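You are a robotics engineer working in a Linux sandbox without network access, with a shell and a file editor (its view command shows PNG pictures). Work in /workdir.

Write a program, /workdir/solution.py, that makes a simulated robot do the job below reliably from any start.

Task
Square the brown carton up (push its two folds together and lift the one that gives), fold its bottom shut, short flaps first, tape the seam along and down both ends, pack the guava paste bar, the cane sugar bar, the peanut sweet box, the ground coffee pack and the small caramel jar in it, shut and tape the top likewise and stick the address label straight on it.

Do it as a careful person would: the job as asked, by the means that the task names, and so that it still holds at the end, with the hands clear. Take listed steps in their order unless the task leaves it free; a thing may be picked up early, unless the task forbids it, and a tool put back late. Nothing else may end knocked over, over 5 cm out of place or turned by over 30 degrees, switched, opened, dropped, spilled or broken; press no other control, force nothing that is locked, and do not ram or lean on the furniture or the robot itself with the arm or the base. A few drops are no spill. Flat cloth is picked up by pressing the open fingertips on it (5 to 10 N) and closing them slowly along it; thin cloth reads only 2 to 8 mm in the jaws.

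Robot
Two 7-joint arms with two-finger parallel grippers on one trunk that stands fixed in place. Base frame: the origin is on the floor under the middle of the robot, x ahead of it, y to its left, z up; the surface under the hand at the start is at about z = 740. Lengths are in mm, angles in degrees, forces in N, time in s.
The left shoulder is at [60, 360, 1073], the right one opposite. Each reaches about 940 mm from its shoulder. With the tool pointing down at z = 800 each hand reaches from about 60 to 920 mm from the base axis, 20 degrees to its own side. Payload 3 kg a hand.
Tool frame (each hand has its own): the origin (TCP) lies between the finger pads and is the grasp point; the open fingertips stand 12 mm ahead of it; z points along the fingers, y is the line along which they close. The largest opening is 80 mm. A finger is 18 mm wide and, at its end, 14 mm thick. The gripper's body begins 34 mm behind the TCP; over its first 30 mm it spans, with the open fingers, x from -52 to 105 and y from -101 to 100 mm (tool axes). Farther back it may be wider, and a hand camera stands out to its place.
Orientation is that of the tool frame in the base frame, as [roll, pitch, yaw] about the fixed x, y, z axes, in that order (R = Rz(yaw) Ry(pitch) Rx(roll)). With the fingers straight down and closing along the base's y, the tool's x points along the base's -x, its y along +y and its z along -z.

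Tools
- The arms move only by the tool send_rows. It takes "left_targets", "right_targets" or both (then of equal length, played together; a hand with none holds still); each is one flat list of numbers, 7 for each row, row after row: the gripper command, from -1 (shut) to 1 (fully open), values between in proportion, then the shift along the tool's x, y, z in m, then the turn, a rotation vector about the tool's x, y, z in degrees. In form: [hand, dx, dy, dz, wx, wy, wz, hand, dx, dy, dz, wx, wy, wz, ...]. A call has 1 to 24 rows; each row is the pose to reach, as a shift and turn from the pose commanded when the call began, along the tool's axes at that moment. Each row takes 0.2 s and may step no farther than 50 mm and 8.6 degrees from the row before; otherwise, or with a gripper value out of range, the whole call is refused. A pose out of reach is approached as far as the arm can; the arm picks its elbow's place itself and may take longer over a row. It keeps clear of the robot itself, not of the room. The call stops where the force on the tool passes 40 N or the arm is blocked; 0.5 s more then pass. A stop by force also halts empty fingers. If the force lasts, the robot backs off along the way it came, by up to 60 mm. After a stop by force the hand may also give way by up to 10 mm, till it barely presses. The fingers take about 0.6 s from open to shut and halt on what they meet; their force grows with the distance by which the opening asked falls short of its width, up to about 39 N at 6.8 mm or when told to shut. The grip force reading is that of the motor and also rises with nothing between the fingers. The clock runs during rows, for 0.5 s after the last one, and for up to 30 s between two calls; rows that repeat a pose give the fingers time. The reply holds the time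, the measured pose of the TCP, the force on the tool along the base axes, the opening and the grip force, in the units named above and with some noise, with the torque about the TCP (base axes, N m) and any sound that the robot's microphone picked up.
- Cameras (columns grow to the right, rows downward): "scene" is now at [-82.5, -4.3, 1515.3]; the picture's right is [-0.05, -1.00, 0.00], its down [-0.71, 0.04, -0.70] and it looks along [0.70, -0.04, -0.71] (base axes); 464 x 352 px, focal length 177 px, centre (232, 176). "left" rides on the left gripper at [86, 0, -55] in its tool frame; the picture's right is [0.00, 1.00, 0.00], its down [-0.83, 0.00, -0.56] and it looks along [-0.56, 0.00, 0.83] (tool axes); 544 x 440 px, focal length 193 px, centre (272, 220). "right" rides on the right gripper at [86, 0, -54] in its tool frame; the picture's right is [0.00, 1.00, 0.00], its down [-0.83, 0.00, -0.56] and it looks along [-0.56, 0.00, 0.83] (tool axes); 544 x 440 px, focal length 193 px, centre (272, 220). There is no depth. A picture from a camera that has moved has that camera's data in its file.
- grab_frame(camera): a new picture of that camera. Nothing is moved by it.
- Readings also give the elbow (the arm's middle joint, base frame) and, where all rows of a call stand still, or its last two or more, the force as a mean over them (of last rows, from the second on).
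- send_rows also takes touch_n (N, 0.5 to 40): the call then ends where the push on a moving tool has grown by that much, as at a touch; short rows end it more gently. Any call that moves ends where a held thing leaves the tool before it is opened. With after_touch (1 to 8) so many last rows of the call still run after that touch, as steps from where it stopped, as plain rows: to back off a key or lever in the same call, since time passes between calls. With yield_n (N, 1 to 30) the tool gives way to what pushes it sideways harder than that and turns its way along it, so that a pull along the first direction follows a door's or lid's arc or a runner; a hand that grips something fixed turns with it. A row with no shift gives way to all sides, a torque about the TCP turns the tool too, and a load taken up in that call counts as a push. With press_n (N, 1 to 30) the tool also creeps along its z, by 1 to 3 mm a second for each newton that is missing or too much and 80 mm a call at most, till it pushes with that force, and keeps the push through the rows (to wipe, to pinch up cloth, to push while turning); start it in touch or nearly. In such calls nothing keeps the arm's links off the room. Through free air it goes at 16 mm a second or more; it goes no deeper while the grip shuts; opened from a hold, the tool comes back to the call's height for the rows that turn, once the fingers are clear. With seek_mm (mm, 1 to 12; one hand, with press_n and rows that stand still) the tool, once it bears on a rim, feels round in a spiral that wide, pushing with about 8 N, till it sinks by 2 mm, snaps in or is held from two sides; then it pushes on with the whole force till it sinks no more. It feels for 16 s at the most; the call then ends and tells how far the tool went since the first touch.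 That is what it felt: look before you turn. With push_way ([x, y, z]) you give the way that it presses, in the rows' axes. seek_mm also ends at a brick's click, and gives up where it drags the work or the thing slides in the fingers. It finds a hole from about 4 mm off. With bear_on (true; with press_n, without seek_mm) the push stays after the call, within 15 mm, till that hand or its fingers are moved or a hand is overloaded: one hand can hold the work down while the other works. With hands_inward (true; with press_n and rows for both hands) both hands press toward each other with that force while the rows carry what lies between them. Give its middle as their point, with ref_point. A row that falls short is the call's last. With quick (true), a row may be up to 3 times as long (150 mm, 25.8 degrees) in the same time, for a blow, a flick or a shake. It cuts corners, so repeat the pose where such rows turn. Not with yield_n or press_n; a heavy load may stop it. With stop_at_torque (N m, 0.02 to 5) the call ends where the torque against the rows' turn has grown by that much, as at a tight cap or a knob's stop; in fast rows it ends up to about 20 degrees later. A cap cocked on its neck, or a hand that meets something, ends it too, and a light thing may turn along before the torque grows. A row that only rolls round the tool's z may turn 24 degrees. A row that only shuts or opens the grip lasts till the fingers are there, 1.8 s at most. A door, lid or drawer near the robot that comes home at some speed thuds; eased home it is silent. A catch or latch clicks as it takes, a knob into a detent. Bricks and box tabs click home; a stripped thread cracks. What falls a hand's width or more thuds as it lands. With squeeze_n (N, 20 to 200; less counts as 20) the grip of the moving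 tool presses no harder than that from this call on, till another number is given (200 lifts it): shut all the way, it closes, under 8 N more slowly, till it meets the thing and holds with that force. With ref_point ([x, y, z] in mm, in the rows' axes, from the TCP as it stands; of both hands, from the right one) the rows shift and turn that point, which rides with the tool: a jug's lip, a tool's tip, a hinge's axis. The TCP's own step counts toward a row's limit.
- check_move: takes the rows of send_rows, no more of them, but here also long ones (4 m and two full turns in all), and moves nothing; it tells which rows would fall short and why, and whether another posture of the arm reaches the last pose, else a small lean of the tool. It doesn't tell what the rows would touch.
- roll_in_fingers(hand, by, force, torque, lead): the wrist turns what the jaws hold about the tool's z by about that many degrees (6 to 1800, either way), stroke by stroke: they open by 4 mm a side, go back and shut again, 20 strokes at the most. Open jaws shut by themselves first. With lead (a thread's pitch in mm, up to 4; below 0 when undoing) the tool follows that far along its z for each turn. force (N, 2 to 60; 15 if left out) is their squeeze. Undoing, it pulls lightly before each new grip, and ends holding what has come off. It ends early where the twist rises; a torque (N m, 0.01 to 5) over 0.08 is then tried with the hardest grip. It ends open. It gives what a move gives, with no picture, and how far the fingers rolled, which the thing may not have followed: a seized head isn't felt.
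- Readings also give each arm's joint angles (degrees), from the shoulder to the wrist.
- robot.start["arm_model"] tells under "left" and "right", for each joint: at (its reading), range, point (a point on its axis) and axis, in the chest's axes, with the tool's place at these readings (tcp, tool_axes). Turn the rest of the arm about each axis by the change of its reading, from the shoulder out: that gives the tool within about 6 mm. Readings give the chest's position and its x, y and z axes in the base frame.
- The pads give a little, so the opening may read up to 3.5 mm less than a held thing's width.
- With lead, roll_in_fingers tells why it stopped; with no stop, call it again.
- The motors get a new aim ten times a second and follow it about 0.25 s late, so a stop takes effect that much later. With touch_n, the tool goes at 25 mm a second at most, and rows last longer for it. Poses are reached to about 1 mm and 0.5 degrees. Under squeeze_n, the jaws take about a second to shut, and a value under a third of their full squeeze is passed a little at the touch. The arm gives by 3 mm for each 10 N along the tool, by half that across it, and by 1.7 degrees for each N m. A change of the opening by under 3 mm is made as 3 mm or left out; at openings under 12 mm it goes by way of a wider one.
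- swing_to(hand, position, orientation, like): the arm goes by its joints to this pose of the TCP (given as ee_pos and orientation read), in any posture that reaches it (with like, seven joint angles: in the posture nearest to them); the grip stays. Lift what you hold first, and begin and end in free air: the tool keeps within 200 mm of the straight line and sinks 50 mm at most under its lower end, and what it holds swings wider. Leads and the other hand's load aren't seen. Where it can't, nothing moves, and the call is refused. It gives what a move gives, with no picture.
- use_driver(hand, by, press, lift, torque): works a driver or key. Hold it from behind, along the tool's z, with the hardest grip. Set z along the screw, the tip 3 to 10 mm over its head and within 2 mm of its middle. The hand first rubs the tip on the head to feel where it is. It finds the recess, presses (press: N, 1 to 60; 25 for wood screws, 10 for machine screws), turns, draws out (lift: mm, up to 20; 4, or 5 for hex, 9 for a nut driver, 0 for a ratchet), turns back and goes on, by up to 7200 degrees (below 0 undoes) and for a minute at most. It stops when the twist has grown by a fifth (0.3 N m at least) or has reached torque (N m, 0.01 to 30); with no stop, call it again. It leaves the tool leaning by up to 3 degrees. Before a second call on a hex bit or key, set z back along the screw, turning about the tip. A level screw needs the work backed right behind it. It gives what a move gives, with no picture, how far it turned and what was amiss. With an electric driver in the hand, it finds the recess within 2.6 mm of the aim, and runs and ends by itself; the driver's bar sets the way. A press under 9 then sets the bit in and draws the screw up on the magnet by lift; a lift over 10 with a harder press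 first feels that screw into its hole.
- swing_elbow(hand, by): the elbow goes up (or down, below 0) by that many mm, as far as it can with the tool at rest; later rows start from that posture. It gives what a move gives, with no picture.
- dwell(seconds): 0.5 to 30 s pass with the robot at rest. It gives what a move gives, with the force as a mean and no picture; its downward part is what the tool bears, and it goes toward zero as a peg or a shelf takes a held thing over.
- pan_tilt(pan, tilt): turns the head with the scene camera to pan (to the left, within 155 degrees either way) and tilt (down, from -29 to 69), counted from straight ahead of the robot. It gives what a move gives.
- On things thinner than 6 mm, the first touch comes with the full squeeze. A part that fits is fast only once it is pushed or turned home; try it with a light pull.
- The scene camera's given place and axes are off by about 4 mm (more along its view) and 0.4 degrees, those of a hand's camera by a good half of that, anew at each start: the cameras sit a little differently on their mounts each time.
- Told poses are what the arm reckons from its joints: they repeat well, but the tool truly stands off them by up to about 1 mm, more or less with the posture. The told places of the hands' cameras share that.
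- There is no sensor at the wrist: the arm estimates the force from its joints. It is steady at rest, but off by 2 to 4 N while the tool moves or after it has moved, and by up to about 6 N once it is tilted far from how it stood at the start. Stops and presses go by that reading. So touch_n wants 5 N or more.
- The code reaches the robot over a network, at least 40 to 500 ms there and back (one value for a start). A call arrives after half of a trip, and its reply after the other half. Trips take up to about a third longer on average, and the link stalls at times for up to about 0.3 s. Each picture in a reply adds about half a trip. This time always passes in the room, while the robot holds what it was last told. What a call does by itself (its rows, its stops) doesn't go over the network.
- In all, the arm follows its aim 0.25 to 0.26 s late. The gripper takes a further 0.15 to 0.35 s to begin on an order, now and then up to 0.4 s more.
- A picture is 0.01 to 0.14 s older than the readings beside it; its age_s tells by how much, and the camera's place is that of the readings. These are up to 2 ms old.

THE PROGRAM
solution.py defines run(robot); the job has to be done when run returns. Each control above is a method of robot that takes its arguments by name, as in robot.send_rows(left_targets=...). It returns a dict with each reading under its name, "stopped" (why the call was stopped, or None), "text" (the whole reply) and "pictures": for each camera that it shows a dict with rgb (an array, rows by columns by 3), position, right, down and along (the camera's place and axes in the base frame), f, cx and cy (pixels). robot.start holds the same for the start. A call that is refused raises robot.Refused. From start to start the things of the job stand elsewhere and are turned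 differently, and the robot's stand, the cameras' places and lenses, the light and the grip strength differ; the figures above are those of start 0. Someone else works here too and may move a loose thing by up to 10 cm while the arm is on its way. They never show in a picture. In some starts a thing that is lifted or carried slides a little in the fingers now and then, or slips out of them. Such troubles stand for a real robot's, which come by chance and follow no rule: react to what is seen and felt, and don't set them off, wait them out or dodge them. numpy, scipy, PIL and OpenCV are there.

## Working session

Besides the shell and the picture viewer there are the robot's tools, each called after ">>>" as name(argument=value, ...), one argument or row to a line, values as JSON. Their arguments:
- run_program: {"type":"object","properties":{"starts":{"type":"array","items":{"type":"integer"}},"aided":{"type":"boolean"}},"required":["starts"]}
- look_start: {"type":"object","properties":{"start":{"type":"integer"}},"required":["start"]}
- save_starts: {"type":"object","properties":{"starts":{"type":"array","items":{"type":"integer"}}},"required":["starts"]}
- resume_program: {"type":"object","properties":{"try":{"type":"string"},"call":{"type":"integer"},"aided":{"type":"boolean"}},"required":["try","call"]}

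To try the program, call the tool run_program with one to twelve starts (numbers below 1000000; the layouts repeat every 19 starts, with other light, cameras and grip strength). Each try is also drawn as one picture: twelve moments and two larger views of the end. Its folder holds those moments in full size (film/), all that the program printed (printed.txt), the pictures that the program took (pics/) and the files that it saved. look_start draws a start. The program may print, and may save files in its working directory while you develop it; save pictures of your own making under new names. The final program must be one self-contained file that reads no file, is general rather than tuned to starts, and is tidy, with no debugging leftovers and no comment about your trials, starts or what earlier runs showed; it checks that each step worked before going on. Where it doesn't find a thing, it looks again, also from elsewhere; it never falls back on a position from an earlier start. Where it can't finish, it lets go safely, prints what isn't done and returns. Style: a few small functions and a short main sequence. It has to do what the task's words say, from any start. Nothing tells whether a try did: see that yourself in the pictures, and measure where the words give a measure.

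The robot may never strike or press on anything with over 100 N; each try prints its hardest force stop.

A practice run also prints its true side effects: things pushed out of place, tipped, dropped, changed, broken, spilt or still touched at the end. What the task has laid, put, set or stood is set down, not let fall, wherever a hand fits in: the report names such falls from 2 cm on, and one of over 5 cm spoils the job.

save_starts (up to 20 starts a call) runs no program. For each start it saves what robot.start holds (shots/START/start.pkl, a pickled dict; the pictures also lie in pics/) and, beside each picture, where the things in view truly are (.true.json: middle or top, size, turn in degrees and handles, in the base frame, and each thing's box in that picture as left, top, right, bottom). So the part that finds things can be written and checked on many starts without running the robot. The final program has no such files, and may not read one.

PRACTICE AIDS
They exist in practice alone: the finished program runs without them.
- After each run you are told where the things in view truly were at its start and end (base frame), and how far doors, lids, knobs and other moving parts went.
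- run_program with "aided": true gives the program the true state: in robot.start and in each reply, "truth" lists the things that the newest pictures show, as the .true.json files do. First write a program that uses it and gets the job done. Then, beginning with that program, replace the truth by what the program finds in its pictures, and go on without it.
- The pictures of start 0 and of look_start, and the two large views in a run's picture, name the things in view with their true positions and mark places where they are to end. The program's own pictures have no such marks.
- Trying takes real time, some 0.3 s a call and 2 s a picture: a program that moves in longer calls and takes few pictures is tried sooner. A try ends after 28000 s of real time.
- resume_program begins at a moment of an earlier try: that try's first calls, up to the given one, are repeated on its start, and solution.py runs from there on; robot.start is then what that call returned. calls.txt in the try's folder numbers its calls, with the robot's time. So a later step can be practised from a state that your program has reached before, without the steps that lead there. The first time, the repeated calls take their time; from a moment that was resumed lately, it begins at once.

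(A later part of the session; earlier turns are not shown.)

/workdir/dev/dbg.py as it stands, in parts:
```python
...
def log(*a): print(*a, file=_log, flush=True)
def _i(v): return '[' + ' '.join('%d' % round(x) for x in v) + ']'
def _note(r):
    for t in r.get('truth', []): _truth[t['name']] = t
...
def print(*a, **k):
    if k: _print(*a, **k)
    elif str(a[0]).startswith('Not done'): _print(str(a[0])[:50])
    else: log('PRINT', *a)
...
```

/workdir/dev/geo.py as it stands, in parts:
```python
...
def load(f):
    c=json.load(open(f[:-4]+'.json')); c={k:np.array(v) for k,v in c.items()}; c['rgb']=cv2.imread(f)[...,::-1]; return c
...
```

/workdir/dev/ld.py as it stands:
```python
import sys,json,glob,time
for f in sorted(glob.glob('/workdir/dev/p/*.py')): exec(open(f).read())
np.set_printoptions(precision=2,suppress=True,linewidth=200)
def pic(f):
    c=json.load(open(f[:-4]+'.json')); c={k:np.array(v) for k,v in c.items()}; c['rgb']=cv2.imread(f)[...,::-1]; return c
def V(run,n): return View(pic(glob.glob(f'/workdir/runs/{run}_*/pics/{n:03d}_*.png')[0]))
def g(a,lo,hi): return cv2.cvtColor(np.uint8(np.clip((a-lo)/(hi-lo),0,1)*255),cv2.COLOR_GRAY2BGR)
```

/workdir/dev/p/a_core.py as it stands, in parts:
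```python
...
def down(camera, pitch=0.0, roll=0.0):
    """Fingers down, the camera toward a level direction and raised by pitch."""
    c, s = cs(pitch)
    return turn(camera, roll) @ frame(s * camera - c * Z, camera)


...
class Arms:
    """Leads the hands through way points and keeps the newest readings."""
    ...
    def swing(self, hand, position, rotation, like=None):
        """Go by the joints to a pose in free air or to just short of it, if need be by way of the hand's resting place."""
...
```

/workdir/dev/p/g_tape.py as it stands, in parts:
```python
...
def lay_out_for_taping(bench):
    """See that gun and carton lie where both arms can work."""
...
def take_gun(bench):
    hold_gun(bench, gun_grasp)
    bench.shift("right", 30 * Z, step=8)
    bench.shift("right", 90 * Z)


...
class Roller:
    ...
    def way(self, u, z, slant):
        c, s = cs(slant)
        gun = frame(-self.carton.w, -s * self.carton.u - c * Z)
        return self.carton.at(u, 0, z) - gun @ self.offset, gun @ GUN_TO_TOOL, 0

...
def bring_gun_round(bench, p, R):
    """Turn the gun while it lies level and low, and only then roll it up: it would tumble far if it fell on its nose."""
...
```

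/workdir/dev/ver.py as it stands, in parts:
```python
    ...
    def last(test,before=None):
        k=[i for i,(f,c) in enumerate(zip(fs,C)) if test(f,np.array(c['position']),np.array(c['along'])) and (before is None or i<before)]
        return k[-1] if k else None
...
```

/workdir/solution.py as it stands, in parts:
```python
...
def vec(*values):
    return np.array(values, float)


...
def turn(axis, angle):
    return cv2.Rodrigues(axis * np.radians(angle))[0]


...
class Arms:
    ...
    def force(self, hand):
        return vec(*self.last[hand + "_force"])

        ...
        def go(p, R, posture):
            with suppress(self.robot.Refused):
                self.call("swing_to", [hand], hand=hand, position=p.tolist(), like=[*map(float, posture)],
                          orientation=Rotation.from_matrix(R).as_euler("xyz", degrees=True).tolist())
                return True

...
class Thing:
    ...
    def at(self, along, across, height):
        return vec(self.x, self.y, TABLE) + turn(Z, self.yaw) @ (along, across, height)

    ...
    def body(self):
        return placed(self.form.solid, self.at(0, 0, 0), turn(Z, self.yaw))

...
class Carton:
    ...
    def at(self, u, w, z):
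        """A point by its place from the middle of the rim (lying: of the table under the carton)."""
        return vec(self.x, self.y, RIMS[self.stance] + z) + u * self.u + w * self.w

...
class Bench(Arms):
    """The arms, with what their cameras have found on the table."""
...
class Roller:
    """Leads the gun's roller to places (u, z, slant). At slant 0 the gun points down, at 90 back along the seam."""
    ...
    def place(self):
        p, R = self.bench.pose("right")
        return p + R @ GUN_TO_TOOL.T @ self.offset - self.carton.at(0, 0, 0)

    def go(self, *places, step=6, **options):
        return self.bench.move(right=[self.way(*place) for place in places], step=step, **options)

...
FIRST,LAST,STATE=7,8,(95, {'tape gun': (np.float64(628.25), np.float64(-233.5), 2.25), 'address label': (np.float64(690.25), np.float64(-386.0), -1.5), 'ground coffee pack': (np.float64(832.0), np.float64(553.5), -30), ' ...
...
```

```bash
cd /workdir/dev; cat lab.py; cat t63.py; sed -n 1,60p bld.py; sed -n 118,130p ../runs/153_start137/calls.txt | cut -c1-200
```

```text
#!/usr/bin/env python3
"lab.py call 'carton args' [notrace]: label step with a watching left camera"
import sys,glob,pickle,py_compile
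src=''.join(open(f).read().rstrip('\n')+'\n\n\n' for f in sorted(glob.glob('/workdir/dev/p/*.py')))
S=pickle.load(open('/workdir/shots/0/start.pkl','rb')); M={k:S[k] for k in ('arm_model','chest position')}
x,y,yaw=eval(sys.argv[2])
state=(int(sys.argv[1]),{},dict(x=x,y=y,yaw=yaw,stance='upright',corner=90,near=90,far=90,left=90,right=90),None)
src+=f'\nTRACE=[]\nMODEL={M!r}\nFIRST,LAST,STATE=20,21,{state!r}\n'+open('/workdir/dev/dbg.py').read()
src+='''
_move=Arms.move; _shots=[]
def move(self,left=None,right=None,**o):
    if WATCH[0] and isinstance(right,list) and len(right)>8:
        for k in range(0,len(right),3): move(self,right=right[k:k+3],**o)
        return
    if WATCH[0] and isinstance(right,list) and len(right)==2:
        for k in range(2): move(self,right=right[k],**o)
        return
    r=_move(self,left,right,**o)
    if WATCH[0]:
        f=self.robot.grab_frame(camera='left'); _note(f); v=View(f['pictures']['left']); c=self.carton
        px=v.project(c.at(10,BESIDE_SEAM,45)).astype(int); im=v.picture['rgb'][...,::-1][max(px[1]-70,0):px[1]+60,px[0]-100:px[0]+100]
        im=cv2.resize(im[::-1,::-1],(400,260),interpolation=cv2.INTER_CUBIC); cv2.putText(im,str(_n[0]),(4,18),0,.6,(255,255,0),2); _shots.append(im)
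        t=_truth.get('address label'); log('   LABEL',_i(turn(Z,-c.yaw)@(vec(*t['centre'])-c.at(0,0,0))),t['yaw']+90-c.yaw,t['tilt'],'tcp',_i(turn(Z,-c.yaw)@(self.pose('right')[0]-c.at(0,0,0))))
        s=_shots+[_shots[0]*0]*(-len(_shots)%4); cv2.imwrite('watch.png',np.vstack([np.hstack(s[i:i+4]) for i in range(0,len(s),4)]))
    return r
Arms.move=move; WATCH=[False]
def run(robot):
    bench=Bench(robot); aside=take_label(bench); log('aside',aside); c=bench.carton
    bench.swing('left',c.at(0,130,60),down(c.w,-35))
    WATCH[0]=True
    lay_label(bench,aside); WATCH[0]=False
    log('on top',label_on_top(bench) is not None)
'''
open('/workdir/solution.py','w').write(src); py_compile.compile('/workdir/solution.py',doraise=True)
from ld import *
import pickle
from multiprocessing import Pool
LAY=json.load(open('lay.json'))
KEY={GUN:'gun',LABEL:'label'}
S=pickle.load(open('/workdir/shots/0/start.pkl','rb'))
class Rb: start=S
GP=np.vstack([skin(b,20) for b in GUN_BODY])-(GRIP,0,29)
def setup(k):
    B=Bench(Rb()); L=LAY[str(k)]; B.things={n:Thing(*L[KEY[n]],FORMS[n][0]) for n in KEY}
    g=gun_stand(B,B.obstacles(GUN)); B.carton=Carton(**work_spot(B),stance='bottom up',near=88,far=88,left=45,right=45); return B,g
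CASES=[setup(k) for k in (0,4,7,8,14,15,18)]
def path(B,g,u1,w1,phi,z,roll,z2=950):
    c=B.carton; p,R,_=gun_grasp(g); r=Roller(B); pe,Re,_=r.way(175,-46,60); pe=vec(*pe[:2],z2)
    t=vec(*c.at(u1,w1,0)[:2],z); p=vec(*p[:2],z)
    ways=[(p,R),(t,turn(Z,-80)@GUN_TO_TOOL),(t,turn(Z,c.yaw+phi)@turn(X,roll)@GUN_TO_TOOL),(pe,Re)]
    out=[]
    for (a,A),(b,Bm) in zip(ways,ways[1:]):
        s=cv2.Rodrigues(A.T@Bm)[0]
        out+=[(a+k*(b-a),A@cv2.Rodrigues(k*s)[0]) for k in np.linspace(0,1,7)[1:]]
    return [ways[0]]+out
def ev(a,verbose=False):
    res=[]
    for B,g in CASES:
        W=path(B,g,*a); L=B.linkage['right']; q=L.posture(W[:1])[0]; ms=[];cs_=[];fs=[];ns=[]
        for p,R in W:
            q,m=L.reach(q,p,R); G=R@GUN_TO_TOOL.T; pts=GP@G.T+p; ms.append(m)
            cs_.append(min(gap(pts,B.carton.blocks()),room([(p,R,22)],B.carton.blocks()))); fs.append(min(gap(pts,B.obstacles(GUN)),room([(p,R,22)],B.obstacles(GUN)))); ns.append(-G[2,0])
            if verbose: print(p.round(),q.round(),round(m),round(cs_[-1]),round(fs[-1]),round(np.degrees(np.arcsin(ns[-1]))))
        res.append((min(ms[:-2]),min(cs_[1:]),min(fs),np.degrees(np.arcsin(max(ns)))))
        if verbose: print()
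    r=np.array(res); return a,r[:,:3].min(0).round(),r[:,3].max().round()
if __name__=='__main__':
    for B,g in CASES: print(round(g.x),round(g.y),round(B.carton.y),round(B.things[LABEL].x),round(B.things[LABEL].y))
    for r in Pool(2).map(ev,list(product((250,280),(-110,-150),(-110,-135),(890,),(0,-20)))): print(r)
#!/usr/bin/env python3
# bld.py            -> final program;  bld.py dev [last] [run first]  -> with logging, steps first..last
import os,sys,glob,pickle,py_compile
src=''.join(open(f).read().rstrip('\n')+'\n\n\n' for f in sorted(glob.glob('/workdir/dev/p/*.py'))).rstrip('\n')+'\n'
a=sys.argv[1:]
if a:
    last=int(a[1]) if len(a)>1 else 99; first=0; state=None
    if len(a)>2:
        first=int(a[3].split("_")[0]); d=(glob.glob('/workdir/runs/'+a[2].replace('_start','_').replace('_','_start')) if '_' in a[2] else glob.glob(f'/workdir/runs/{a[2]}_*'))[0]; state=pickle.load(open(f"{d}/state{a[3]}.pkl","rb")); print('resume',d.split('/')[-1],'call',state[0])
    S=pickle.load(open('/workdir/shots/0/start.pkl','rb')); M={k:S[k] for k in ('arm_model','chest position')}
    src+=f'\nTRACE={os.environ.get("TRACE","").split()!r}\nMODEL={M!r}\nFIRST,LAST,STATE={first},{last+1},{state!r}\n'+open('/workdir/dev/dbg.py').read()
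open('/workdir/solution.py','w').write(src); py_compile.compile('/workdir/solution.py',doraise=True); print('built',src.count('\n'),'lines')
118 247.3 s swing_elbow
119 249.7 s send_rows
120 251.7 s send_rows
121 254.2 s send_rows
122 255.2 s send_rows
123 258.3 s send_rows
124 260.3 s send_rows
125 262.3 s send_rows
126 264.0 s send_rows
127 266.2 s send_rows
128 268.4 s send_rows
129 268.4 s grab_frame
130 268.5 s grab_frame
```

```bash
cd /workdir/runs; for d in 121_start118 134_start137 146_start154 146_start146 146_start149; do echo == $d; grep -n -B3 -A6 -m1 "FELT feel_wall" $d/log.txt | cut -c1-150; done; grep -h -n -E "heard" 149_start160/calls.txt | head -3
```

```text
== 121_start118
138-  132 t289 hold_down>press l[569 85 943] F[-4 4 26] w78.9
139-  133 t292 tape_shut>tape_far_end r[900 -155 946] F[1 -2 -2] w21.8
140-  134 t294 g>feel_wall r[875 -138 946] F[2 -2 -2] w21.8 stopped in row 10 (right hand): the force on the tool changed by as much as was asked; the
141:FELT feel_wall 135.3
142-  135 t297 tape_shut>tape_far_end r[879 -143 967] F[8 -6 -4] w22.1
143-FAIL 7 tape the bottom Failed the tape has not taken hold @ tape_shut>tape_far_end>require
144-    bbf=77 btf=1 fbf=90 lbf=90 lw=88 rbf=90
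145-PRINT Trouble at 'tape the bottom': the tape has not taken hold
146-  139 t300 let_go>withdraw r[839 -150 1080] F[1 -3 -2] w22.1
147-  140 t304 let_go>withdraw r[620 -329 1081] F[-1 -1 -2] w22.1
== 134_start137
127-  120 t251 hold_down>press l[567 86 943] F[-6 5 27] w79.4
128-  121 t253 tape_shut>tape_far_end r[889 -170 946] F[4 2 1] w21.8
129-  122 t256 g>feel_wall r[860 -147 946] F[4 2 1] w21.8 stopped in row 12 (right hand): the force on the tool changed by as much as was asked; the c
130:FELT feel_wall 130.2
131-  123 t258 tape_shut>tape_far_end r[862 -146 968] F[4 1 4] w21.8
132-FAIL 7 tape the bottom Failed the tape has not taken hold @ tape_shut>tape_far_end>require
133-    bbf=78 btf=1 fbf=90 ftf=1 lbf=90 lw=90 rbf=90
134-PRINT Trouble at 'tape the bottom': the tape has not taken hold
135-  127 t261 let_go>withdraw r[823 -156 1079] F[2 2 0] w21.8
136-  128 t264 let_go>withdraw r[620 -329 1080] F[3 1 0] w21.8
== 146_start154
197-  189 t375 hold_down>press l[572 32 941] F[-5 6 28] w78.3
198-  190 t377 tape_shut>tape_far_end r[861 -260 946] F[0 1 -2] w21.8
199-  191 t380 g>feel_wall r[834 -234 946] F[0 -2 -3] w22.1 heard: rip stopped in row 12 (right hand): the force on the tool changed by as much as was
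200:FELT feel_wall 129.2
201-  192 t382 tape_shut>tape_far_end r[838 -237 968] F[4 -3 -3] w22.3 heard: rip
202-  193 t386 tape_shut>tape_far_end r[782 -178 1105] F[-1 -1 -3] w22.1
203-  194 t389 tape_far_end>elbow r[782 -178 1105] F[-1 0 -3] w21.8 q[-55 84 90 102 -62 24 4]
204-  195 t391 tape_shut>tape_far_end r[745 -142 1127] F[0 0 -3] w21.8
205-  196 t392 tape_far_end>elbow r[745 -142 1128] F[0 0 -3] w21.8 q[-55 85 95 107 -89 29 16]
206-  197 t394 tape_shut>tape_far_end r[708 -105 1134] F[2 0 -2] w21.8
== 146_start146
127-  120 t277 hold_down>press l[568 56 942] F[-6 5 29] w78.5
128-  121 t279 tape_shut>tape_far_end r[865 -227 947] F[0 0 -1] w22.1
129-  122 t282 g>feel_wall r[841 -203 945] F[2 -1 -2] w22.1 heard: rip stopped in row 11 (right hand): the force on the tool changed by as much as was
130:FELT feel_wall 132.8
131-  123 t284 tape_shut>tape_far_end r[843 -208 968] F[6 -5 0] w22.5 heard: rip
132-  124 t288 tape_shut>tape_far_end r[786 -150 1106] F[1 -1 -2] w22.1
133-  125 t291 tape_far_end>elbow r[786 -151 1106] F[3 -1 -2] w22.1 q[-51 83 90 99 -60 24 3]
134-  126 t293 tape_shut>tape_far_end r[749 -116 1127] F[3 0 -3] w22.1
135-  127 t294 tape_far_end>elbow r[749 -116 1128] F[3 -2 -3] w22.1 q[-52 84 94 104 -87 28 15]
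136-  128 t296 tape_shut>tape_far_end r[708 -78 1134] F[2 0 -2] w22.1
== 146_start149
126-  119 t276 hold_down>press l[570 27 942] F[-5 3 28] w79.0
127-  120 t279 tape_shut>tape_far_end r[855 -266 946] F[0 -1 -2] w21.8
128-  121 t282 g>feel_wall r[832 -243 945] F[-1 -2 -4] w21.8 heard: rip stopped in row 11 (right hand): the force on the tool changed by as much as wa
129:FELT feel_wall 133.0
130-  122 t284 tape_shut>tape_far_end r[835 -243 969] F[2 -1 1] w21.8 heard: rip
131-  123 t288 tape_shut>tape_far_end r[780 -188 1106] F[-1 -2 -3] w21.8
132-  124 t291 tape_far_end>elbow r[780 -188 1106] F[0 0 -4] w21.8 q[-56 84 91 102 -61 25 3]
133-  125 t293 tape_shut>tape_far_end r[743 -152 1127] F[-2 0 -4] w21.8
134-  126 t294 tape_far_end>elbow r[743 -152 1128] F[-1 -1 -3] w21.8 q[-57 82 93 108 -86 26 16]
135-  127 t296 tape_shut>tape_far_end r[705 -113 1133] F[1 -2 -3] w21.8
```

```bash
cd /workdir/dev; cat dbg.py | cut -c1-260; ls ../runs/153_start137/ ../runs/134_start137 | head -40
```

```text
# ================================================================ dev only
import time, traceback, pickle, json
np.set_printoptions(precision=0, suppress=True, linewidth=200)
_log = open('log.txt', 'w'); _truth = {}; _n = [0]
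def log(*a): print(*a, file=_log, flush=True)
def _i(v): return '[' + ' '.join('%d' % round(x) for x in v) + ']'
def _note(r):
    for t in r.get('truth', []): _truth[t['name']] = t
def _angles():
    o = []
    for n, t in sorted(_truth.items()):
        if 'now' in t and 'back wall' not in n and 'right wall' not in n and abs(t['now']) > .6: o.append(''.join(w[0] for w in n.split()[2:]) + '=%d' % round(t['now']))
    return ' '.join(o)
_call = Arms.call
def call(self, tool, hands, **a):
    who = [f.name for f in traceback.extract_stack()[:-1] if f.name not in ('go','_run_code','_run_module_as_main','run_path','_run_module_code','call','play','move','shift','<genexpr>','run','<module>','wrapped','attempt')][-2:]
    try: return _call(self, tool, hands, **a)
    finally:
        l = self.last; _note(l)
        extra = [x[:170] for x in l['text'].split('\n') if any(w in x for w in ('stopped in', 'out of reach', 'leant', 'heard'))]
        log(f"  {_n[0]} t{l['t']:.0f} {'>'.join(who)}", *[f"{h[0]}{_i(l[h+'_ee_pos'])} F{_i(l[h+'_force'])} w{l[h+'_width']:.1f}" + (f" q{_i(l[h+'_joint angles'])}" if tool != 'send_rows' or "bring_gun_round" in who else "") for h in hands or ['right']], *extr
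        if TRACE and any(w in TRACE for w in who):
            _note(self.robot.grab_frame(camera='scene')); t=_truth.get('brown carton inside'); w=_truth.get('brown carton back wall'); c=self.carton; loc=lambda p: _i(turn(Z,-c.yaw)@(vec(*p)-c.at(0,0,0))); log('      TR', loc(t['top']), loc(w['centre']), t['ya
Arms.call = call
_views = []
def view(self, hand):
    r = self.robot.grab_frame(camera=hand); _note(r); v = View(r['pictures'][hand]); v.n = _n[0]; v.hand = hand; return v
Bench.view = view
_fit = fit
def fit(views, colour, thing, *more, **strides):
    t0 = time.time(); out, share = _fit(views, colour, thing, *more, **strides); ims = []
    for v in views:
        im = np.ascontiguousarray(v.picture['rgb'][..., ::-1]).copy()
        m = outline(im.shape[:2], [v.project(corners(b)) for b in out.blocks()])
        cv2.drawContours(im, cv2.findContours(m, cv2.RETR_LIST, cv2.CHAIN_APPROX_NONE)[0], -1, (0, 255, 0), 1); ims.append(im[:330])
    if colour == 'card': pickle.dump(([{k: x for k, x in v.picture.items()} for v in views], thing.__dict__, out.__dict__, {k: t for k, t in _truth.items() if 'carton' in k}), open(f'fit{views[0].n:03d}.pkl', 'wb'))
    if colour == "card": cv2.imwrite(f'fit{views[0].n:03d}_{colour[:5]}.jpg', np.hstack(ims))
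    if colour == "card" and "near" not in strides and out.stance != "lying": return out, share
    if colour == 'card':
        msg = f"{out.stance} {out.x:.0f} {out.y:.0f} {out.yaw:.1f} c{out.corner:.0f} flaps {_i((out.near, out.far, out.left, out.right))}"
        t = _truth.get('brown carton inside'); w = _truth.get('brown carton back wall')
        if t: msg += f" | true in {_i(t['top'])} yaw {t['yaw']} bw {_i(w['centre']) if w else ''} {_angles()}"
    else:
        msg = f"{out.x:.0f} {out.y:.0f} {out.yaw:.0f}"
        t = next((t for n, t in _truth.items() if colour in n and 'goal' not in n), None)
        if t:
            c = t['handles'][0] if colour == GUN else t['centre']; per = 360 if colour == GUN else 180
            dy = (out.yaw - t['yaw'] - 90 * (colour == LABEL) + per / 2) % per - per / 2
            msg += f" | err {out.x - c[0]:.1f} {out.y - c[1]:.1f} {dy * (colour != JAR):.1f} tilt {t['tilt']}"
    log(f"FIT {views[0].n} {colour[:8]} {share:.2f} {msg}")
    return out, share
Bench.fit = None
_begun = set()
_plain = [(t, s) for t, s in STEPS]
def _wrap(i, title, step):
    def wrapped(bench):
        log(f"STEP {i} {title} n={_n[0]} t={bench.last['t']:.0f}")
        pickle.dump((_n[0], {k: (t.x, t.y, t.yaw) for k, t in bench.things.items()}, bench.carton and bench.carton.__dict__, bench.gun_place and (bench.gun_place.x, bench.gun_place.y, bench.gun_place.yaw)), open(f'state{i}.pkl' if i not in _begun else f'state{
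        try: return step(bench)
        except Exception as e:
            log('FAIL', i, title, type(e).__name__, str(e)[:200], '@', '>'.join(f.name for f in traceback.extract_tb(e.__traceback__)[1:]))
            for c in ('scene', 'left', 'right'): _note(bench.robot.grab_frame(camera=c))
            log('   ', _angles()); raise
    return wrapped
STEPS = [(t, _wrap(i, t, s)) for i, (t, s) in enumerate(_plain)][FIRST:LAST]
_init = Bench.__init__
def init(self, robot):
    class Counted:
        start, Refused = {**MODEL, **robot.start}, robot.Refused
        def __getattr__(_, name):
            def f(**a):
                _n[0] += 1; return getattr(robot, name)(**a)
            return f
    _init(self, Counted())
    if STATE:
        _n[0], things, carton, gun = STATE
        self.things = {k: Thing(*v, FORMS[k][0]) for k, v in things.items()}
        self.carton = carton and Carton(**carton); self.gun_place = gun and Thing(*gun, FORMS[GUN][0])
Bench.__init__ = init
_run = run
def run(robot):
    try: _run(robot)
    except (Failed, robot.Refused) as e: print('ended:', str(e)[:100])
def _tell(cls, name):
    f = getattr(cls, name)
    def g(self, *a):
        v = f(self, *a); log(f'FELT {name} {v:.1f}'); return v
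    setattr(cls, name, g)
_tell(Roller, 'feel_wall'); _tell(Roller, 'feel_top')
_taped = taped
def taped(*a):
    v = _taped(*a); log(f'FELT taped {v:.2f}'); return v
_print = print
def print(*a, **k):
    if k: _print(*a, **k)
    elif str(a[0]).startswith('Not done'): _print(str(a[0])[:50])
    else: log('PRINT', *a)
_approach = Bench.approach
def approach(self, hand, name, grasp, like=None):
    way = _approach(self, hand, name, grasp, like); log(f'FELT room {name[:6]} {room([way], self.around(name)):.0f}'); return way
Bench.approach = approach
../runs/134_start137:
calls.txt
film
film.png
fit003.pkl
fit003_card.jpg
fit007.pkl
fit007_card.jpg
fit015.pkl
fit015_card.jpg
fit040.pkl
fit040_card.jpg
fit054.pkl
fit054_card.jpg
fit063.pkl
fit063_card.jpg
fit076.pkl
fit076_card.jpg
fit094.pkl
fit094_card.jpg
fit143.pkl
fit143_card.jpg
fit180.pkl
fit180_card.jpg
fit217.pkl
fit217_card.jpg
fit254.pkl
fit254_card.jpg
fit291.pkl
fit291_card.jpg
fit331.pkl
fit331_card.jpg
fit368.pkl
fit368_card.jpg
log.txt
pics
printed.txt
solution.py
state0.pkl
state1.pkl
```

```bash
cd /workdir/dev; cat > hx.py <<'EOF'
#!/usr/bin/env python3
"hx.py RUN_start state call body.py: run a body with the bench of that state"
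import sys,glob,pickle,py_compile
src=''.join(open(f).read().rstrip('\n')+'\n\n\n' for f in sorted(glob.glob('/workdir/dev/p/*.py')))
S=pickle.load(open('/workdir/shots/0/start.pkl','rb')); M={k:S[k] for k in ('arm_model','chest position')}
state=pickle.load(open(f"/workdir/runs/{sys.argv[1].replace('_','_start')}/state{sys.argv[2]}.pkl",'rb')); state=(int(sys.argv[3]),*state[1:]); print(state[2])
src+=f'\nTRACE=[]\nMODEL={M!r}\nFIRST,LAST,STATE=20,21,{state!r}\n'+open('/workdir/dev/dbg.py').read()+open(sys.argv[4]).read()
open('/workdir/solution.py','w').write(src); py_compile.compile('/workdir/solution.py',doraise=True)
EOF
chmod +x hx.py
cat > x1.py <<'EOF'

def run(robot):
    bench=Bench(robot); r=Roller(bench); c=bench.carton
    loc=lambda p: np.round(turn(Z,-c.yaw)@(vec(*p)-c.at(0,0,0)),1).tolist()
    def show():
        for cam in ('scene','right'): _note(bench.robot.grab_frame(camera=cam))
        log('   u',round(r.place()@c.u,1),'F',np.round(turn(Z,-c.yaw)@bench.force('right'),1).tolist(),'T',bench.last['right_wrist_torque'],'L',np.round(turn(Z,-c.yaw)@bench.force('left'),1).tolist())
        log('   ',{k[-14:]:(loc(t.get('centre',t.get('top'))),t['yaw'],t.get('tilt')) for k,t in _truth.items() if k in ('tape gun','brown carton back wall','brown carton left wall')})
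    show()
    log({k:v for k,v in _truth.items() if 'gun' in k})
    for u in (150,140,136,132,128,124,120,116):
        r.go(*[(u,-46,60)]*4,step=4); show()
EOF
./hx.py 153_137 7 122 x1.py
```

```text
{'x': 621.125, 'y': np.float64(41.78252480754878), 'yaw': np.float64(-38.13554851154707), 'stance': 'bottom up', 'corner': 90.25, 'near': 91, 'far': 91, 'left': 35.0, 'right': 53.0}
```

>>> resume_program(
  try="153_start137",
  call=122,
  aided=true,
)

```text
start 137: the program crashed; ended at 256 s after 2 calls; force stops 0; side effects: sweets carton back bottom is still touched; sweets carton front bottom is still touched; yard tape gun is still touched; picture: runs/154_start137/film.png
truly, at the start (base frame, mm): brown carton middle [710.0, 175.0, 742.0], turned -90.0 degrees; guava paste bar middle [705.0, 369.0, 756.0], turned -170.0 degrees; brown carton inside top [665.0, 175.0, 828.0], turned -90.0 degrees; cane sugar bar middle [699.0, 594.0, 754.0], turned -83.0 degrees; peanut sweet box middle [860.0, 403.0, 757.0], turned -34.0 degrees; ground coffee pack middle [831.0, 554.0, 759.0], turned 152.0 degrees; small caramel jar middle [570.0, 477.0, 770.0], turned -170.0 degrees; address label middle [695.0, -385.0, 815.0], turned -90.0 degrees; brown carton back bottom flap middle [616.0, 5.0, 752.0], turned to 0.0 degrees (shut 90.0, open 0.0); brown carton right bottom flap middle [620.0, -30.0, 745.0], turned to -0.0 degrees (shut 90.0, open 0.0); brown carton left bottom flap middle [620.0, 210.0, 749.0], turned to 0.0 degrees (shut 90.0, open 0.0); brown carton front bottom flap middle [616.0, 175.0, 742.0], turned to 0.0 degrees (shut 90.0, open 0.0); brown carton left wall middle [710.0, 210.0, 749.0], turned to 2.0 degrees (shut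 90.0, open 0.0); brown carton back wall middle [710.0, 5.0, 752.0], turned to 178.0 degrees (shut 90.0, open 0.0)
truly, at the end (base frame, mm): brown carton middle [696.0, 137.0, 876.0], turned 140.0 degrees; guava paste bar middle [705.0, 369.0, 756.0], turned -170.0 degrees; cane sugar bar middle [699.0, 594.0, 754.0], turned -83.0 degrees; peanut sweet box middle [860.0, 403.0, 757.0], turned -34.0 degrees; ground coffee pack middle [831.0, 554.0, 759.0], turned 152.0 degrees; small caramel jar middle [570.0, 477.0, 770.0], turned -170.0 degrees; address label middle [695.0, -385.0, 815.0], turned -90.0 degrees; brown carton right bottom flap middle [579.0, 121.0, 923.0], turned to 90.0 degrees (shut 90.0, open 0.0); red tape gun middle [872.0, -155.0, 912.0], turned 142.0 degrees; brown carton back bottom flap middle [611.0, 37.0, 931.0], turned to 85.1 degrees (shut 90.0, open 0.0); brown carton right wall middle [546.0, 149.0, 876.0], turned to 89.7 degrees (shut 90.0, open 0.0); brown carton front bottom flap middle [668.0, 104.0, 927.0], turned to 90.2 degrees (shut 90.0, open 0.0); brown carton back wall middle [583.0, 4.0, 876.0], turned to 90.3 degrees (shut 90.0, open 0.0); brown carton left bottom flap middle [700.0, 20.0, 923.0], turned to 90.0 degrees (shut 90.0, open 0.0); brown carton right top flap middle [546.0, 149.0, 786.0], turned to -0.0 degrees (shut 90.0, open 0.0); brown carton back top flap middle [584.0, 5.0, 783.0], turned to 1.5 degrees (shut 90.0, open 0.0)
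truly, parts that move: brown carton back bottom flap turns from 90 (shut) to 0 (open) degrees: 0 at the start, 0 to 85.1 on the way, 85.1 at the end; brown carton right bottom flap turns from 90 (shut) to 0 (open) degrees: -0 at the start, -0 to 90 on the way, 90 at the end; brown carton left bottom flap turns from 90 (shut) to 0 (open) degrees: 0 at the start, 0 to 90 on the way, 90 at the end; brown carton front bottom flap turns from 90 (shut) to 0 (open) degrees: 0 at the start, 0 to 90.2 on the way, 90.2 at the end; brown carton left wall turns from 90 (shut) to 0 (open) degrees: 2 at the start, 2 to 89.7 on the way, 89.7 at the end; brown carton back wall turns from 90 (shut) to 0 (open) degrees: 178 at the start, 90.3 to 178 on the way, 90.3 at the end; brown carton right wall turns from 90 (shut) to 0 (open) degrees: 89.5 at the start, 89.5 to 89.7 on the way, 89.7 at the end; brown carton right top flap turns from 90 (shut) to 0 (open) degrees: -0 at the start, -0 to -0 on the way, -0 at the end
Traceback (most recent call last):
  File "solution.py", line 1764, in run
    show()
    ~~~~^^
  File "solution.py", line 1763, in show
    log('   ',{k[-14:]:(loc(t.get('centre',t.get('top'))),t['yaw'],t.get('tilt')) for k,t in _truth.items() if k in ('tape gun','brown carton back wall','brown carton left wall')})
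                                                          ~^^^^^^^
KeyError: 'yaw'
```

```bash
cd /workdir/dev; sed -i "s/t\['yaw'\],t.get('tilt')/t.get('yaw'),t.get('tilt')/; s/in ('tape gun'/in ('red tape gun'/" x1.py; ./hx.py 153_137 7 122 x1.py; grep -E "^(FIT [0-9]+ card|STEP)" ../runs/134_start137/log.txt | head -16 | cut -c1-190;  grep -E "^(FIT [0-9]+ card|STEP|FAIL)" ../runs/121_start118/log.txt | sed -n 10,19p | cut -c1-190
```

```text
{'x': 621.125, 'y': np.float64(41.78252480754878), 'yaw': np.float64(-38.13554851154707), 'stance': 'bottom up', 'corner': 90.25, 'near': 91, 'far': 91, 'left': 35.0, 'right': 53.0}
STEP 0 find the things n=0 t=0
FIT 3 card 0.99 lying 712 96 -0.6 c2 flaps [0 0 0 0] | true in [665 175 828] yaw -90.0 bw [710 5 752] lw=2
STEP 1 make room n=6 t=4
STEP 2 square the carton up n=6 t=4
FIT 7 card 0.99 lying 712 96 -0.4 c2 flaps [0 0 0 0] | true in [665 175 828] yaw -90.0 bw [710 5 752] lw=2
FIT 15 card 0.98 lying 590 80 0.0 c2 flaps [0 0 0 0] | true in [541 160 828] yaw -89.0 bw [587 -10 752] lw=2
FIT 40 card 0.99 lying 590 111 3.0 c69 flaps [0 0 0 0] | true in [542 144 828] yaw -87.0 bw [590 85 904] bbf=2 lw=69
STEP 3 stand it bottom up n=41 t=78
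FIT 54 card 0.99 bottom up 617 50 -40.9 c81 flaps [-1 2 0 3] | true in [626 45 921] yaw 139.0 bw [548 0 876] lw=80
STEP 4 spread the long bottom flaps n=55 t=116
FIT 63 card 0.98 bottom up 624 45 -39.6 c86 flaps [-2 4 -53 -46] | true in [625 43 921] yaw 139.0 bw [558 -13 876] bbf=-44 fbf=-55 lw=85
STEP 5 fold the short bottom flaps n=64 t=132
FIT 76 card 0.99 bottom up 629 43 -38.1 c90 flaps [84 86 -54 -46] | true in [627 46 921] yaw 141.0 bw [570 -20 876] bbf=-44 fbf=-55 lbf=64 lw=89 rbf=63
STEP 6 fold the long bottom flaps n=77 t=159
FIT 94 card 0.99 bottom up 621 42 -38.1 c90 flaps [91 91 35 53] | true in [620 45 921] yaw 142.0 bw [565 -23 876] bbf=51 btf=2 fbf=35 lbf=87 lw=90 rbf=88
STEP 7 tape the bottom n=95 t=198
STEP 4 spread the long bottom flaps n=55 t=121
FIT 62 card 0.96 bottom up 612 60 -41.9 c85 flaps [0 6 -52 -46] | true in [616 53 921] yaw 139.0 bw [545 1 876] bbf=-45 btf=1 fbf=-55 lw=84
STEP 5 fold the short bottom flaps n=63 t=139
FIT 75 card 0.98 bottom up 612 60 -40.7 c91 flaps [82 83 -53 -45] | true in [611 58 921] yaw 139.0 bw [553 -6 876] bbf=-45 fbf=-55 lbf=65 lw=89 rbf=64
STEP 6 fold the long bottom flaps n=76 t=167
FIT 93 card 0.97 bottom up 605 60 -41.9 c92 flaps [91 87 36 50] | true in [604 59 921] yaw 139.0 bw [546 -7 876] bbf=51 btf=1 fbf=36 ftf=1 lbf=87 lw=90 rbf=88
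STEP 7 tape the bottom n=94 t=210
FIT 117 card 0.98 bottom up 625 44 -35.9 c90 flaps [91 95 36 52] | true in [626 40 921] yaw 145.0 bw [571 -27 876] bbf=53 btf=1 fbf=35 ftf=1 lbf=89 lw=88 rbf=89
FAIL 7 tape the bottom Failed the tape has not taken hold @ tape_shut>tape_far_end>require
FIT 159 card 0.98 bottom up 634 87 -28.8 c90 flaps [91 95 46 54] | true in [647 79 921] yaw 145.0 bw [589 11 876] bbf=52 btf=1 fbf=46 ftf=1 lbf=89 lw=88 rbf=89
```

>>> resume_program(
  try="153_start137",
  call=122,
  aided=true,
)

```text
start 137: the program ran to its end; ended at 270 s after 26 calls; force stops 0; side effects: sweets carton back bottom is still touched; sweets carton front bottom is still touched; yard tape gun is still touched; picture: runs/155_start137/film.png
truly, at the start (base frame, mm): brown carton middle [710.0, 175.0, 742.0], turned -90.0 degrees; guava paste bar middle [705.0, 369.0, 756.0], turned -170.0 degrees; brown carton inside top [665.0, 175.0, 828.0], turned -90.0 degrees; cane sugar bar middle [699.0, 594.0, 754.0], turned -83.0 degrees; peanut sweet box middle [860.0, 403.0, 757.0], turned -34.0 degrees; ground coffee pack middle [831.0, 554.0, 759.0], turned 152.0 degrees; small caramel jar middle [570.0, 477.0, 770.0], turned -170.0 degrees; address label middle [695.0, -385.0, 815.0], turned -90.0 degrees; brown carton back bottom flap middle [616.0, 5.0, 752.0], turned to 0.0 degrees (shut 90.0, open 0.0); brown carton right bottom flap middle [620.0, -30.0, 745.0], turned to -0.0 degrees (shut 90.0, open 0.0); brown carton left bottom flap middle [620.0, 210.0, 749.0], turned to 0.0 degrees (shut 90.0, open 0.0); brown carton front bottom flap middle [616.0, 175.0, 742.0], turned to 0.0 degrees (shut 90.0, open 0.0); brown carton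 left wall middle [710.0, 210.0, 749.0], turned to 2.0 degrees (shut 90.0, open 0.0); brown carton back wall middle [710.0, 5.0, 752.0], turned to 178.0 degrees (shut 90.0, open 0.0)
truly, at the end (base frame, mm): guava paste bar middle [705.0, 369.0, 756.0], turned -170.0 degrees; brown carton inside top [640.0, 71.0, 921.0], turned 140.0 degrees; cane sugar bar middle [699.0, 594.0, 754.0], turned -83.0 degrees; peanut sweet box middle [860.0, 403.0, 757.0], turned -34.0 degrees; ground coffee pack middle [831.0, 554.0, 759.0], turned 152.0 degrees; small caramel jar middle [570.0, 477.0, 770.0], turned -170.0 degrees; address label middle [695.0, -385.0, 815.0], turned -90.0 degrees; brown carton right bottom flap middle [579.0, 121.0, 923.0], turned to 90.0 degrees (shut 90.0, open 0.0); red tape gun middle [837.0, -132.0, 913.0], turned 140.0 degrees; brown carton back bottom flap middle [611.0, 38.0, 930.0], turned to 85.5 degrees (shut 90.0, open 0.0); brown carton right wall middle [546.0, 149.0, 876.0], turned to 89.7 degrees (shut 90.0, open 0.0); brown carton front bottom flap middle [668.0, 104.0, 927.0], turned to 90.3 degrees (shut 90.0, open 0.0); brown carton back wall middle [584.0, 5.0, 876.0], turned to 90.3 degrees (shut 90.0, open 0.0); brown carton left bottom flap middle [700.0, 21.0, 923.0], turned to 90.0 degrees (shut 90.0, open 0.0); brown carton right top flap middle [546.0, 149.0, 786.0], turned to -0.0 degrees (shut 90.0, open 0.0); brown carton back top flap middle [585.0, 5.0, 783.0], turned to 1.4 degrees (shut 90.0, open 0.0)
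truly, parts that move: brown carton back bottom flap turns from 90 (shut) to 0 (open) degrees: 0 at the start, 0 to 85.5 on the way, 85.5 at the end; brown carton right bottom flap turns from 90 (shut) to 0 (open) degrees: -0 at the start, -0 to 90 on the way, 90 at the end; brown carton left bottom flap turns from 90 (shut) to 0 (open) degrees: 0 at the start, 0 to 90 on the way, 90 at the end; brown carton front bottom flap turns from 90 (shut) to 0 (open) degrees: 0 at the start, 0 to 90.3 on the way, 90.3 at the end; brown carton left wall turns from 90 (shut) to 0 (open) degrees: 2 at the start, 2 to 89.7 on the way, 89.7 at the end; brown carton back wall turns from 90 (shut) to 0 (open) degrees: 178 at the start, 90.3 to 178 on the way, 90.3 at the end; brown carton right wall turns from 90 (shut) to 0 (open) degrees: 89.7 at the start, 89.7 to 89.7 on the way, 89.7 at the end; brown carton right top flap turns from 90 (shut) to 0 (open) degrees: -0 at the start, -0 to -0 on the way, -0 at the end
```

```bash
cd /workdir/dev; cut -c1-420 ../runs/155_start137/log.txt; ls ../runs/155_start137/film ../runs/153_start137/film; sed -n 1,3p ../runs/153_start137/printed.txt
```

```text
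   u 167.8 F [0.5, 5.2, 1.9] T [-0.44, 0.25, 0.36] L [-7.9, -1.1, 27.0]
    {'red tape gun': ([318.8, 0.1, -15.0], 142.0, 90), 'rton back wall': ([-6.7, -53.3, -51.0], None, None)}
{'red tape gun': {'name': 'red tape gun', 'centre': [872.0, -155.0, 912.0], 'size': [307.0, 125.0, 58.0], 'yaw': 142.0, 'tilt': 90, 'foot_top_z': [781.0, 1043.0], 'handles': [[928.0, -199.0, 974.0]]}}
  125 t258  r[876 -159 946] F[2 2 3] w21.8
   u 150.3 F [0.5, 2.8, 2.9] T [-0.51, 0.21, 0.39] L [-7.9, -0.9, 26.9]
    {'red tape gun': ([300.3, -0.5, -15.0], 142.0, 90), 'rton back wall': ([-5.9, -52.6, -51.0], None, None), 'rton left wall': ([118.7, 29.9, -51.0], None, None)}
  128 t260  r[868 -153 946] F[3 4 0] w21.8
   u 140.4 F [0.4, 4.8, -0.3] T [-0.28, 0.09, 0.25] L [-8.0, -1.0, 27.0]
    {'red tape gun': ([290.3, -0.7, -15.0], 142.0, 90), 'rton back wall': ([-5.9, -52.6, -51.0], None, None), 'rton left wall': ([118.7, 29.9, -51.0], None, None)}
  131 t262  r[865 -150 946] F[1 3 1] w21.8
   u 136.2 F [-1.2, 2.9, 1.0] T [-0.49, 0.17, 0.12] L [-7.9, -1.0, 26.8]
    {'red tape gun': ([286.7, -1.0, -15.0], 142.0, 90), 'rton back wall': ([-5.9, -52.6, -51.0], None, None), 'rton left wall': ([118.7, 29.9, -51.0], None, None)}
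  134 t263  r[862 -147 946] F[2 2 1] w21.8
   u 132.0 F [0.9, 2.9, 0.9] T [-0.35, 0.22, 0.31] L [-8.3, -1.1, 27.8]
    {'red tape gun': ([282.4, -0.5, -15.0], 142.0, 90), 'rton back wall': ([-5.9, -52.6, -51.0], None, None), 'rton left wall': ([118.7, 29.9, -51.0], None, None)}
  137 t265  r[859 -145 946] F[4 1 0] w21.8
   u 128.8 F [2.5, 2.8, -0.2] T [-0.19, 0.07, 0.44] L [-8.5, -1.1, 27.7]
    {'red tape gun': ([278.9, -0.7, -16.0], 142.0, 90), 'rton back wall': ([-5.9, -52.6, -51.0], None, None), 'rton left wall': ([118.7, 29.9, -51.0], None, None)}
  140 t266  r[858 -146 946] F[7 -2 1] w21.8
   u 128.8 F [6.9, 2.4, 1.4] T [-0.54, -0.06, 0.28] L [-9.1, -1.0, 28.1]
    {'red tape gun': ([278.7, -2.1, -15.0], 141.0, 90), 'rton back wall': ([-5.9, -52.6, -51.0], None, None), 'rton left wall': ([118.7, 29.9, -51.0], None, None)}
  143 t268  r[857 -146 946] F[12 -5 3] w21.8
   u 128.5 F [12.1, 3.7, 3.2] T [-0.71, -0.13, 0.37] L [-9.8, -1.2, 28.3]
    {'red tape gun': ([277.9, -2.8, -15.0], 141.0, 90), 'rton back wall': ([-5.9, -52.6, -51.0], None, None), 'rton left wall': ([118.7, 29.9, -50.0], None, None)}
  146 t270  r[855 -147 947] F[16 -6 2] w21.8
   u 127.9 F [15.9, 5.4, 2.2] T [-0.72, -0.37, 0.24] L [-10.3, -1.2, 28.4]
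    {'red tape gun': ([277.1, -3.4, -14.0], 140.0, 90), 'rton back wall': ([-6.5, -51.9, -51.0], None, None), 'rton left wall': ([118.1, 30.7, -50.0], None, None)}
../runs/153_start137/film:
00_0s.png
01_27s.png
02_62s.png
03_88s.png
04_133s.png
05_168s.png
06_235s.png
07_284s.png
08_381s.png
09_448s.png
10_588s.png
11_639s.png

../runs/155_start137/film:
00_254s.png
01_256s.png
02_258s.png
03_260s.png
04_262s.png
05_263s.png
06_263s.png
07_265s.png
08_266s.png
09_268s.png
10_270s.png
11_270s.png
```

View /workdir/runs/155_start137/film.png

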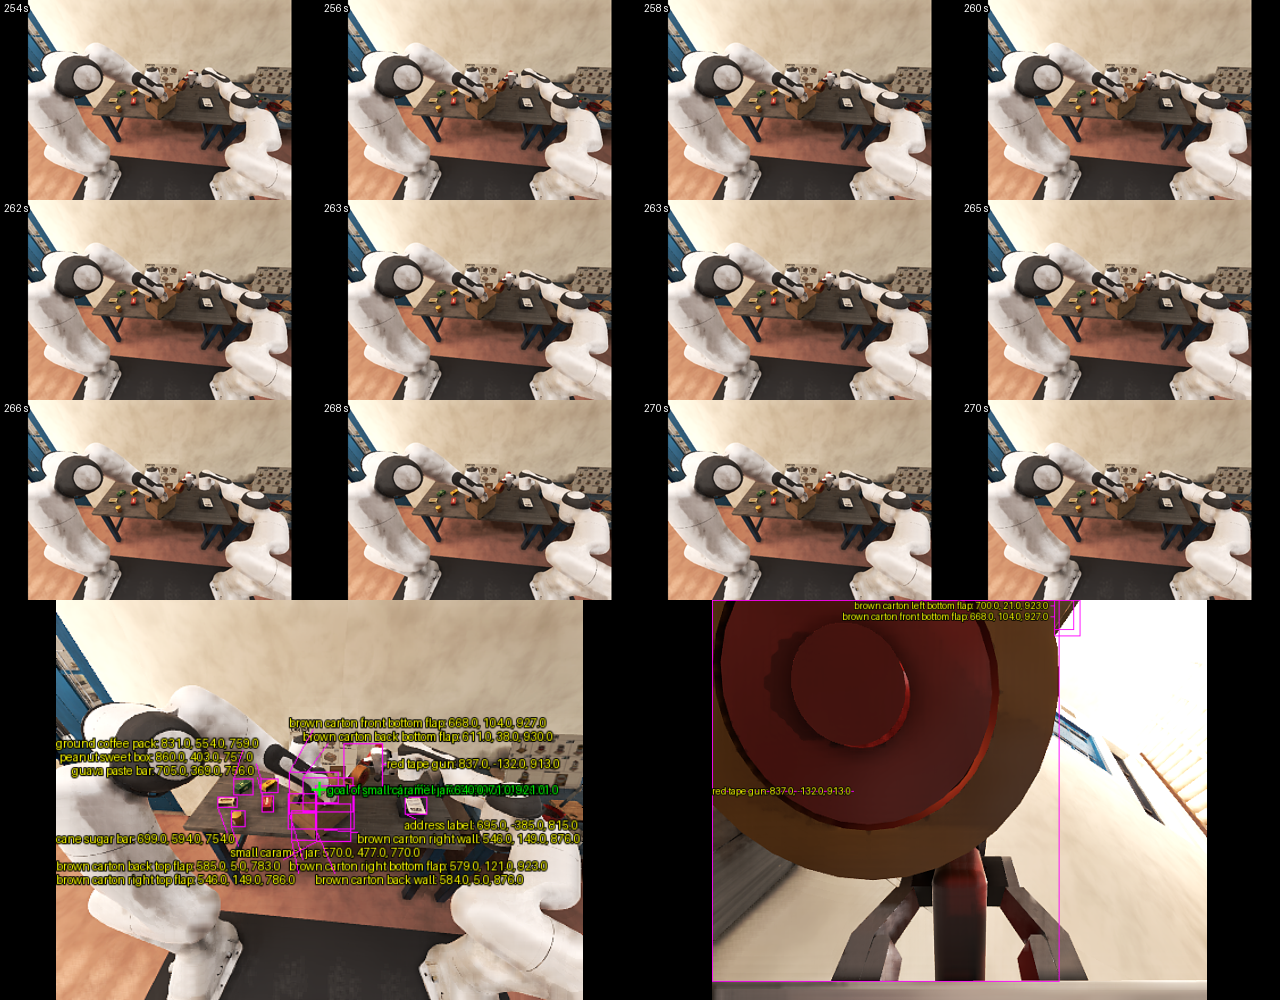

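```bash
cd /workdir/dev; cat > x2.py <<'EOF'

_c2=Arms.call
def call2(self,tool,hands,**a):
    r=_c2(self,tool,hands,**a); n=_n[0]; _note(self.robot.grab_frame(camera='scene')); c=self.carton
    loc=lambda p: _i(turn(Z,-c.yaw)@(vec(*p)-c.at(0,0,0)))
    log('      TR',[loc(_truth[k]['centre']) for k in ('brown carton back wall','brown carton right wall') if k in _truth], _i(self.last['right_elbow']),_i(self.last['right_joint angles']))
    return r
Arms.call=call2
def run(robot):
    bench=Bench(robot)
    lay_out_for_taping(bench)
    bench.swing("left", bench.carton.at(-70, 150, 170), down(-bench.carton.u, -10))
    take_gun(bench)
    roller = Roller(bench)
    bring_gun_round(bench, *roller.way(175, -46, 60)[:2])
EOF
./hx.py 153_137 7 95 x2.py
```

```text
{'x': 621.125, 'y': np.float64(41.78252480754878), 'yaw': np.float64(-38.13554851154707), 'stance': 'bottom up', 'corner': 90.25, 'near': 91, 'far': 91, 'left': 35.0, 'right': 53.0}
```

>>> resume_program(
  try="134_start137",
  call=95,
  aided=true,
)

```text
start 137: the program ran to its end; ended at 252 s after 48 calls; force stops 0; side effects: yard tape gun is still touched; picture: runs/156_start137/film.png
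truly, at the start (base frame, mm): brown carton middle [710.0, 175.0, 742.0], turned -90.0 degrees; guava paste bar middle [705.0, 369.0, 756.0], turned -170.0 degrees; brown carton inside top [665.0, 175.0, 828.0], turned -90.0 degrees; cane sugar bar middle [699.0, 594.0, 754.0], turned -83.0 degrees; peanut sweet box middle [860.0, 403.0, 757.0], turned -34.0 degrees; ground coffee pack middle [831.0, 554.0, 759.0], turned 152.0 degrees; small caramel jar middle [570.0, 477.0, 770.0], turned -170.0 degrees; address label middle [695.0, -385.0, 815.0], turned -90.0 degrees; brown carton back bottom flap middle [616.0, 5.0, 752.0], turned to 0.0 degrees (shut 90.0, open 0.0); brown carton right bottom flap middle [620.0, -30.0, 745.0], turned to -0.0 degrees (shut 90.0, open 0.0); brown carton left bottom flap middle [620.0, 210.0, 749.0], turned to 0.0 degrees (shut 90.0, open 0.0); brown carton front bottom flap middle [616.0, 175.0, 742.0], turned to 0.0 degrees (shut 90.0, open 0.0); brown carton left wall middle [710.0, 210.0, 749.0], turned to 2.0 degrees (shut 90.0, open 0.0); brown carton back wall middle [710.0, 5.0, 752.0], turned to 178.0 degrees (shut 90.0, open 0.0)
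truly, at the end (base frame, mm): brown carton middle [674.0, 113.0, 876.0], turned 142.0 degrees; guava paste bar middle [705.0, 369.0, 756.0], turned -170.0 degrees; cane sugar bar middle [699.0, 594.0, 754.0], turned -83.0 degrees; peanut sweet box middle [860.0, 403.0, 757.0], turned -34.0 degrees; ground coffee pack middle [831.0, 554.0, 759.0], turned 152.0 degrees; small caramel jar middle [570.0, 477.0, 770.0], turned -170.0 degrees; address label middle [695.0, -385.0, 815.0], turned -90.0 degrees; red tape gun middle [876.0, -159.0, 914.0], turned 142.0 degrees; brown carton front bottom flap middle [659.0, 93.0, 963.0], turned to 34.7 degrees (shut 90.0, open 0.0); brown carton right bottom flap middle [558.0, 94.0, 925.0], turned to 87.7 degrees (shut 90.0, open 0.0); brown carton back bottom flap middle [586.0, 4.0, 954.0], turned to 51.4 degrees (shut 90.0, open 0.0); brown carton left bottom flap middle [682.0, -4.0, 925.0], turned to 87.1 degrees (shut 90.0, open 0.0); brown carton right wall middle [524.0, 120.0, 876.0], turned to 89.5 degrees (shut 90.0, open 0.0); label feeder middle [721.0, -385.0, 777.0], turned -90.0 degrees; brown carton front top flap middle [674.0, 112.0, 783.0], turned to 0.9 degrees (shut 90.0, open 0.0); brown carton back wall middle [565.0, -23.0, 876.0], turned to 90.5 degrees (shut 90.0, open 0.0)
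truly, parts that move: brown carton back bottom flap turns from 90 (shut) to 0 (open) degrees: 0 at the start, 0 to 51.4 on the way, 51.4 at the end; brown carton right bottom flap turns from 90 (shut) to 0 (open) degrees: -0 at the start, -0 to 87.7 on the way, 87.7 at the end; brown carton left bottom flap turns from 90 (shut) to 0 (open) degrees: 0 at the start, 0 to 87.1 on the way, 87.1 at the end; brown carton front bottom flap turns from 90 (shut) to 0 (open) degrees: 0 at the start, 0 to 34.7 on the way, 34.7 at the end; brown carton left wall turns from 90 (shut) to 0 (open) degrees: 2 at the start, 2 to 89.5 on the way, 89.5 at the end; brown carton back wall turns from 90 (shut) to 0 (open) degrees: 178 at the start, 90.5 to 178 on the way, 90.5 at the end; brown carton right wall turns from 90 (shut) to 0 (open) degrees: 89.5 at the start, 89.5 to 89.5 on the way, 89.5 at the end; brown carton right top flap turns from 90 (shut) to 0 (open) degrees: -0 at the start, -0 to -0 on the way, -0 at the end
```

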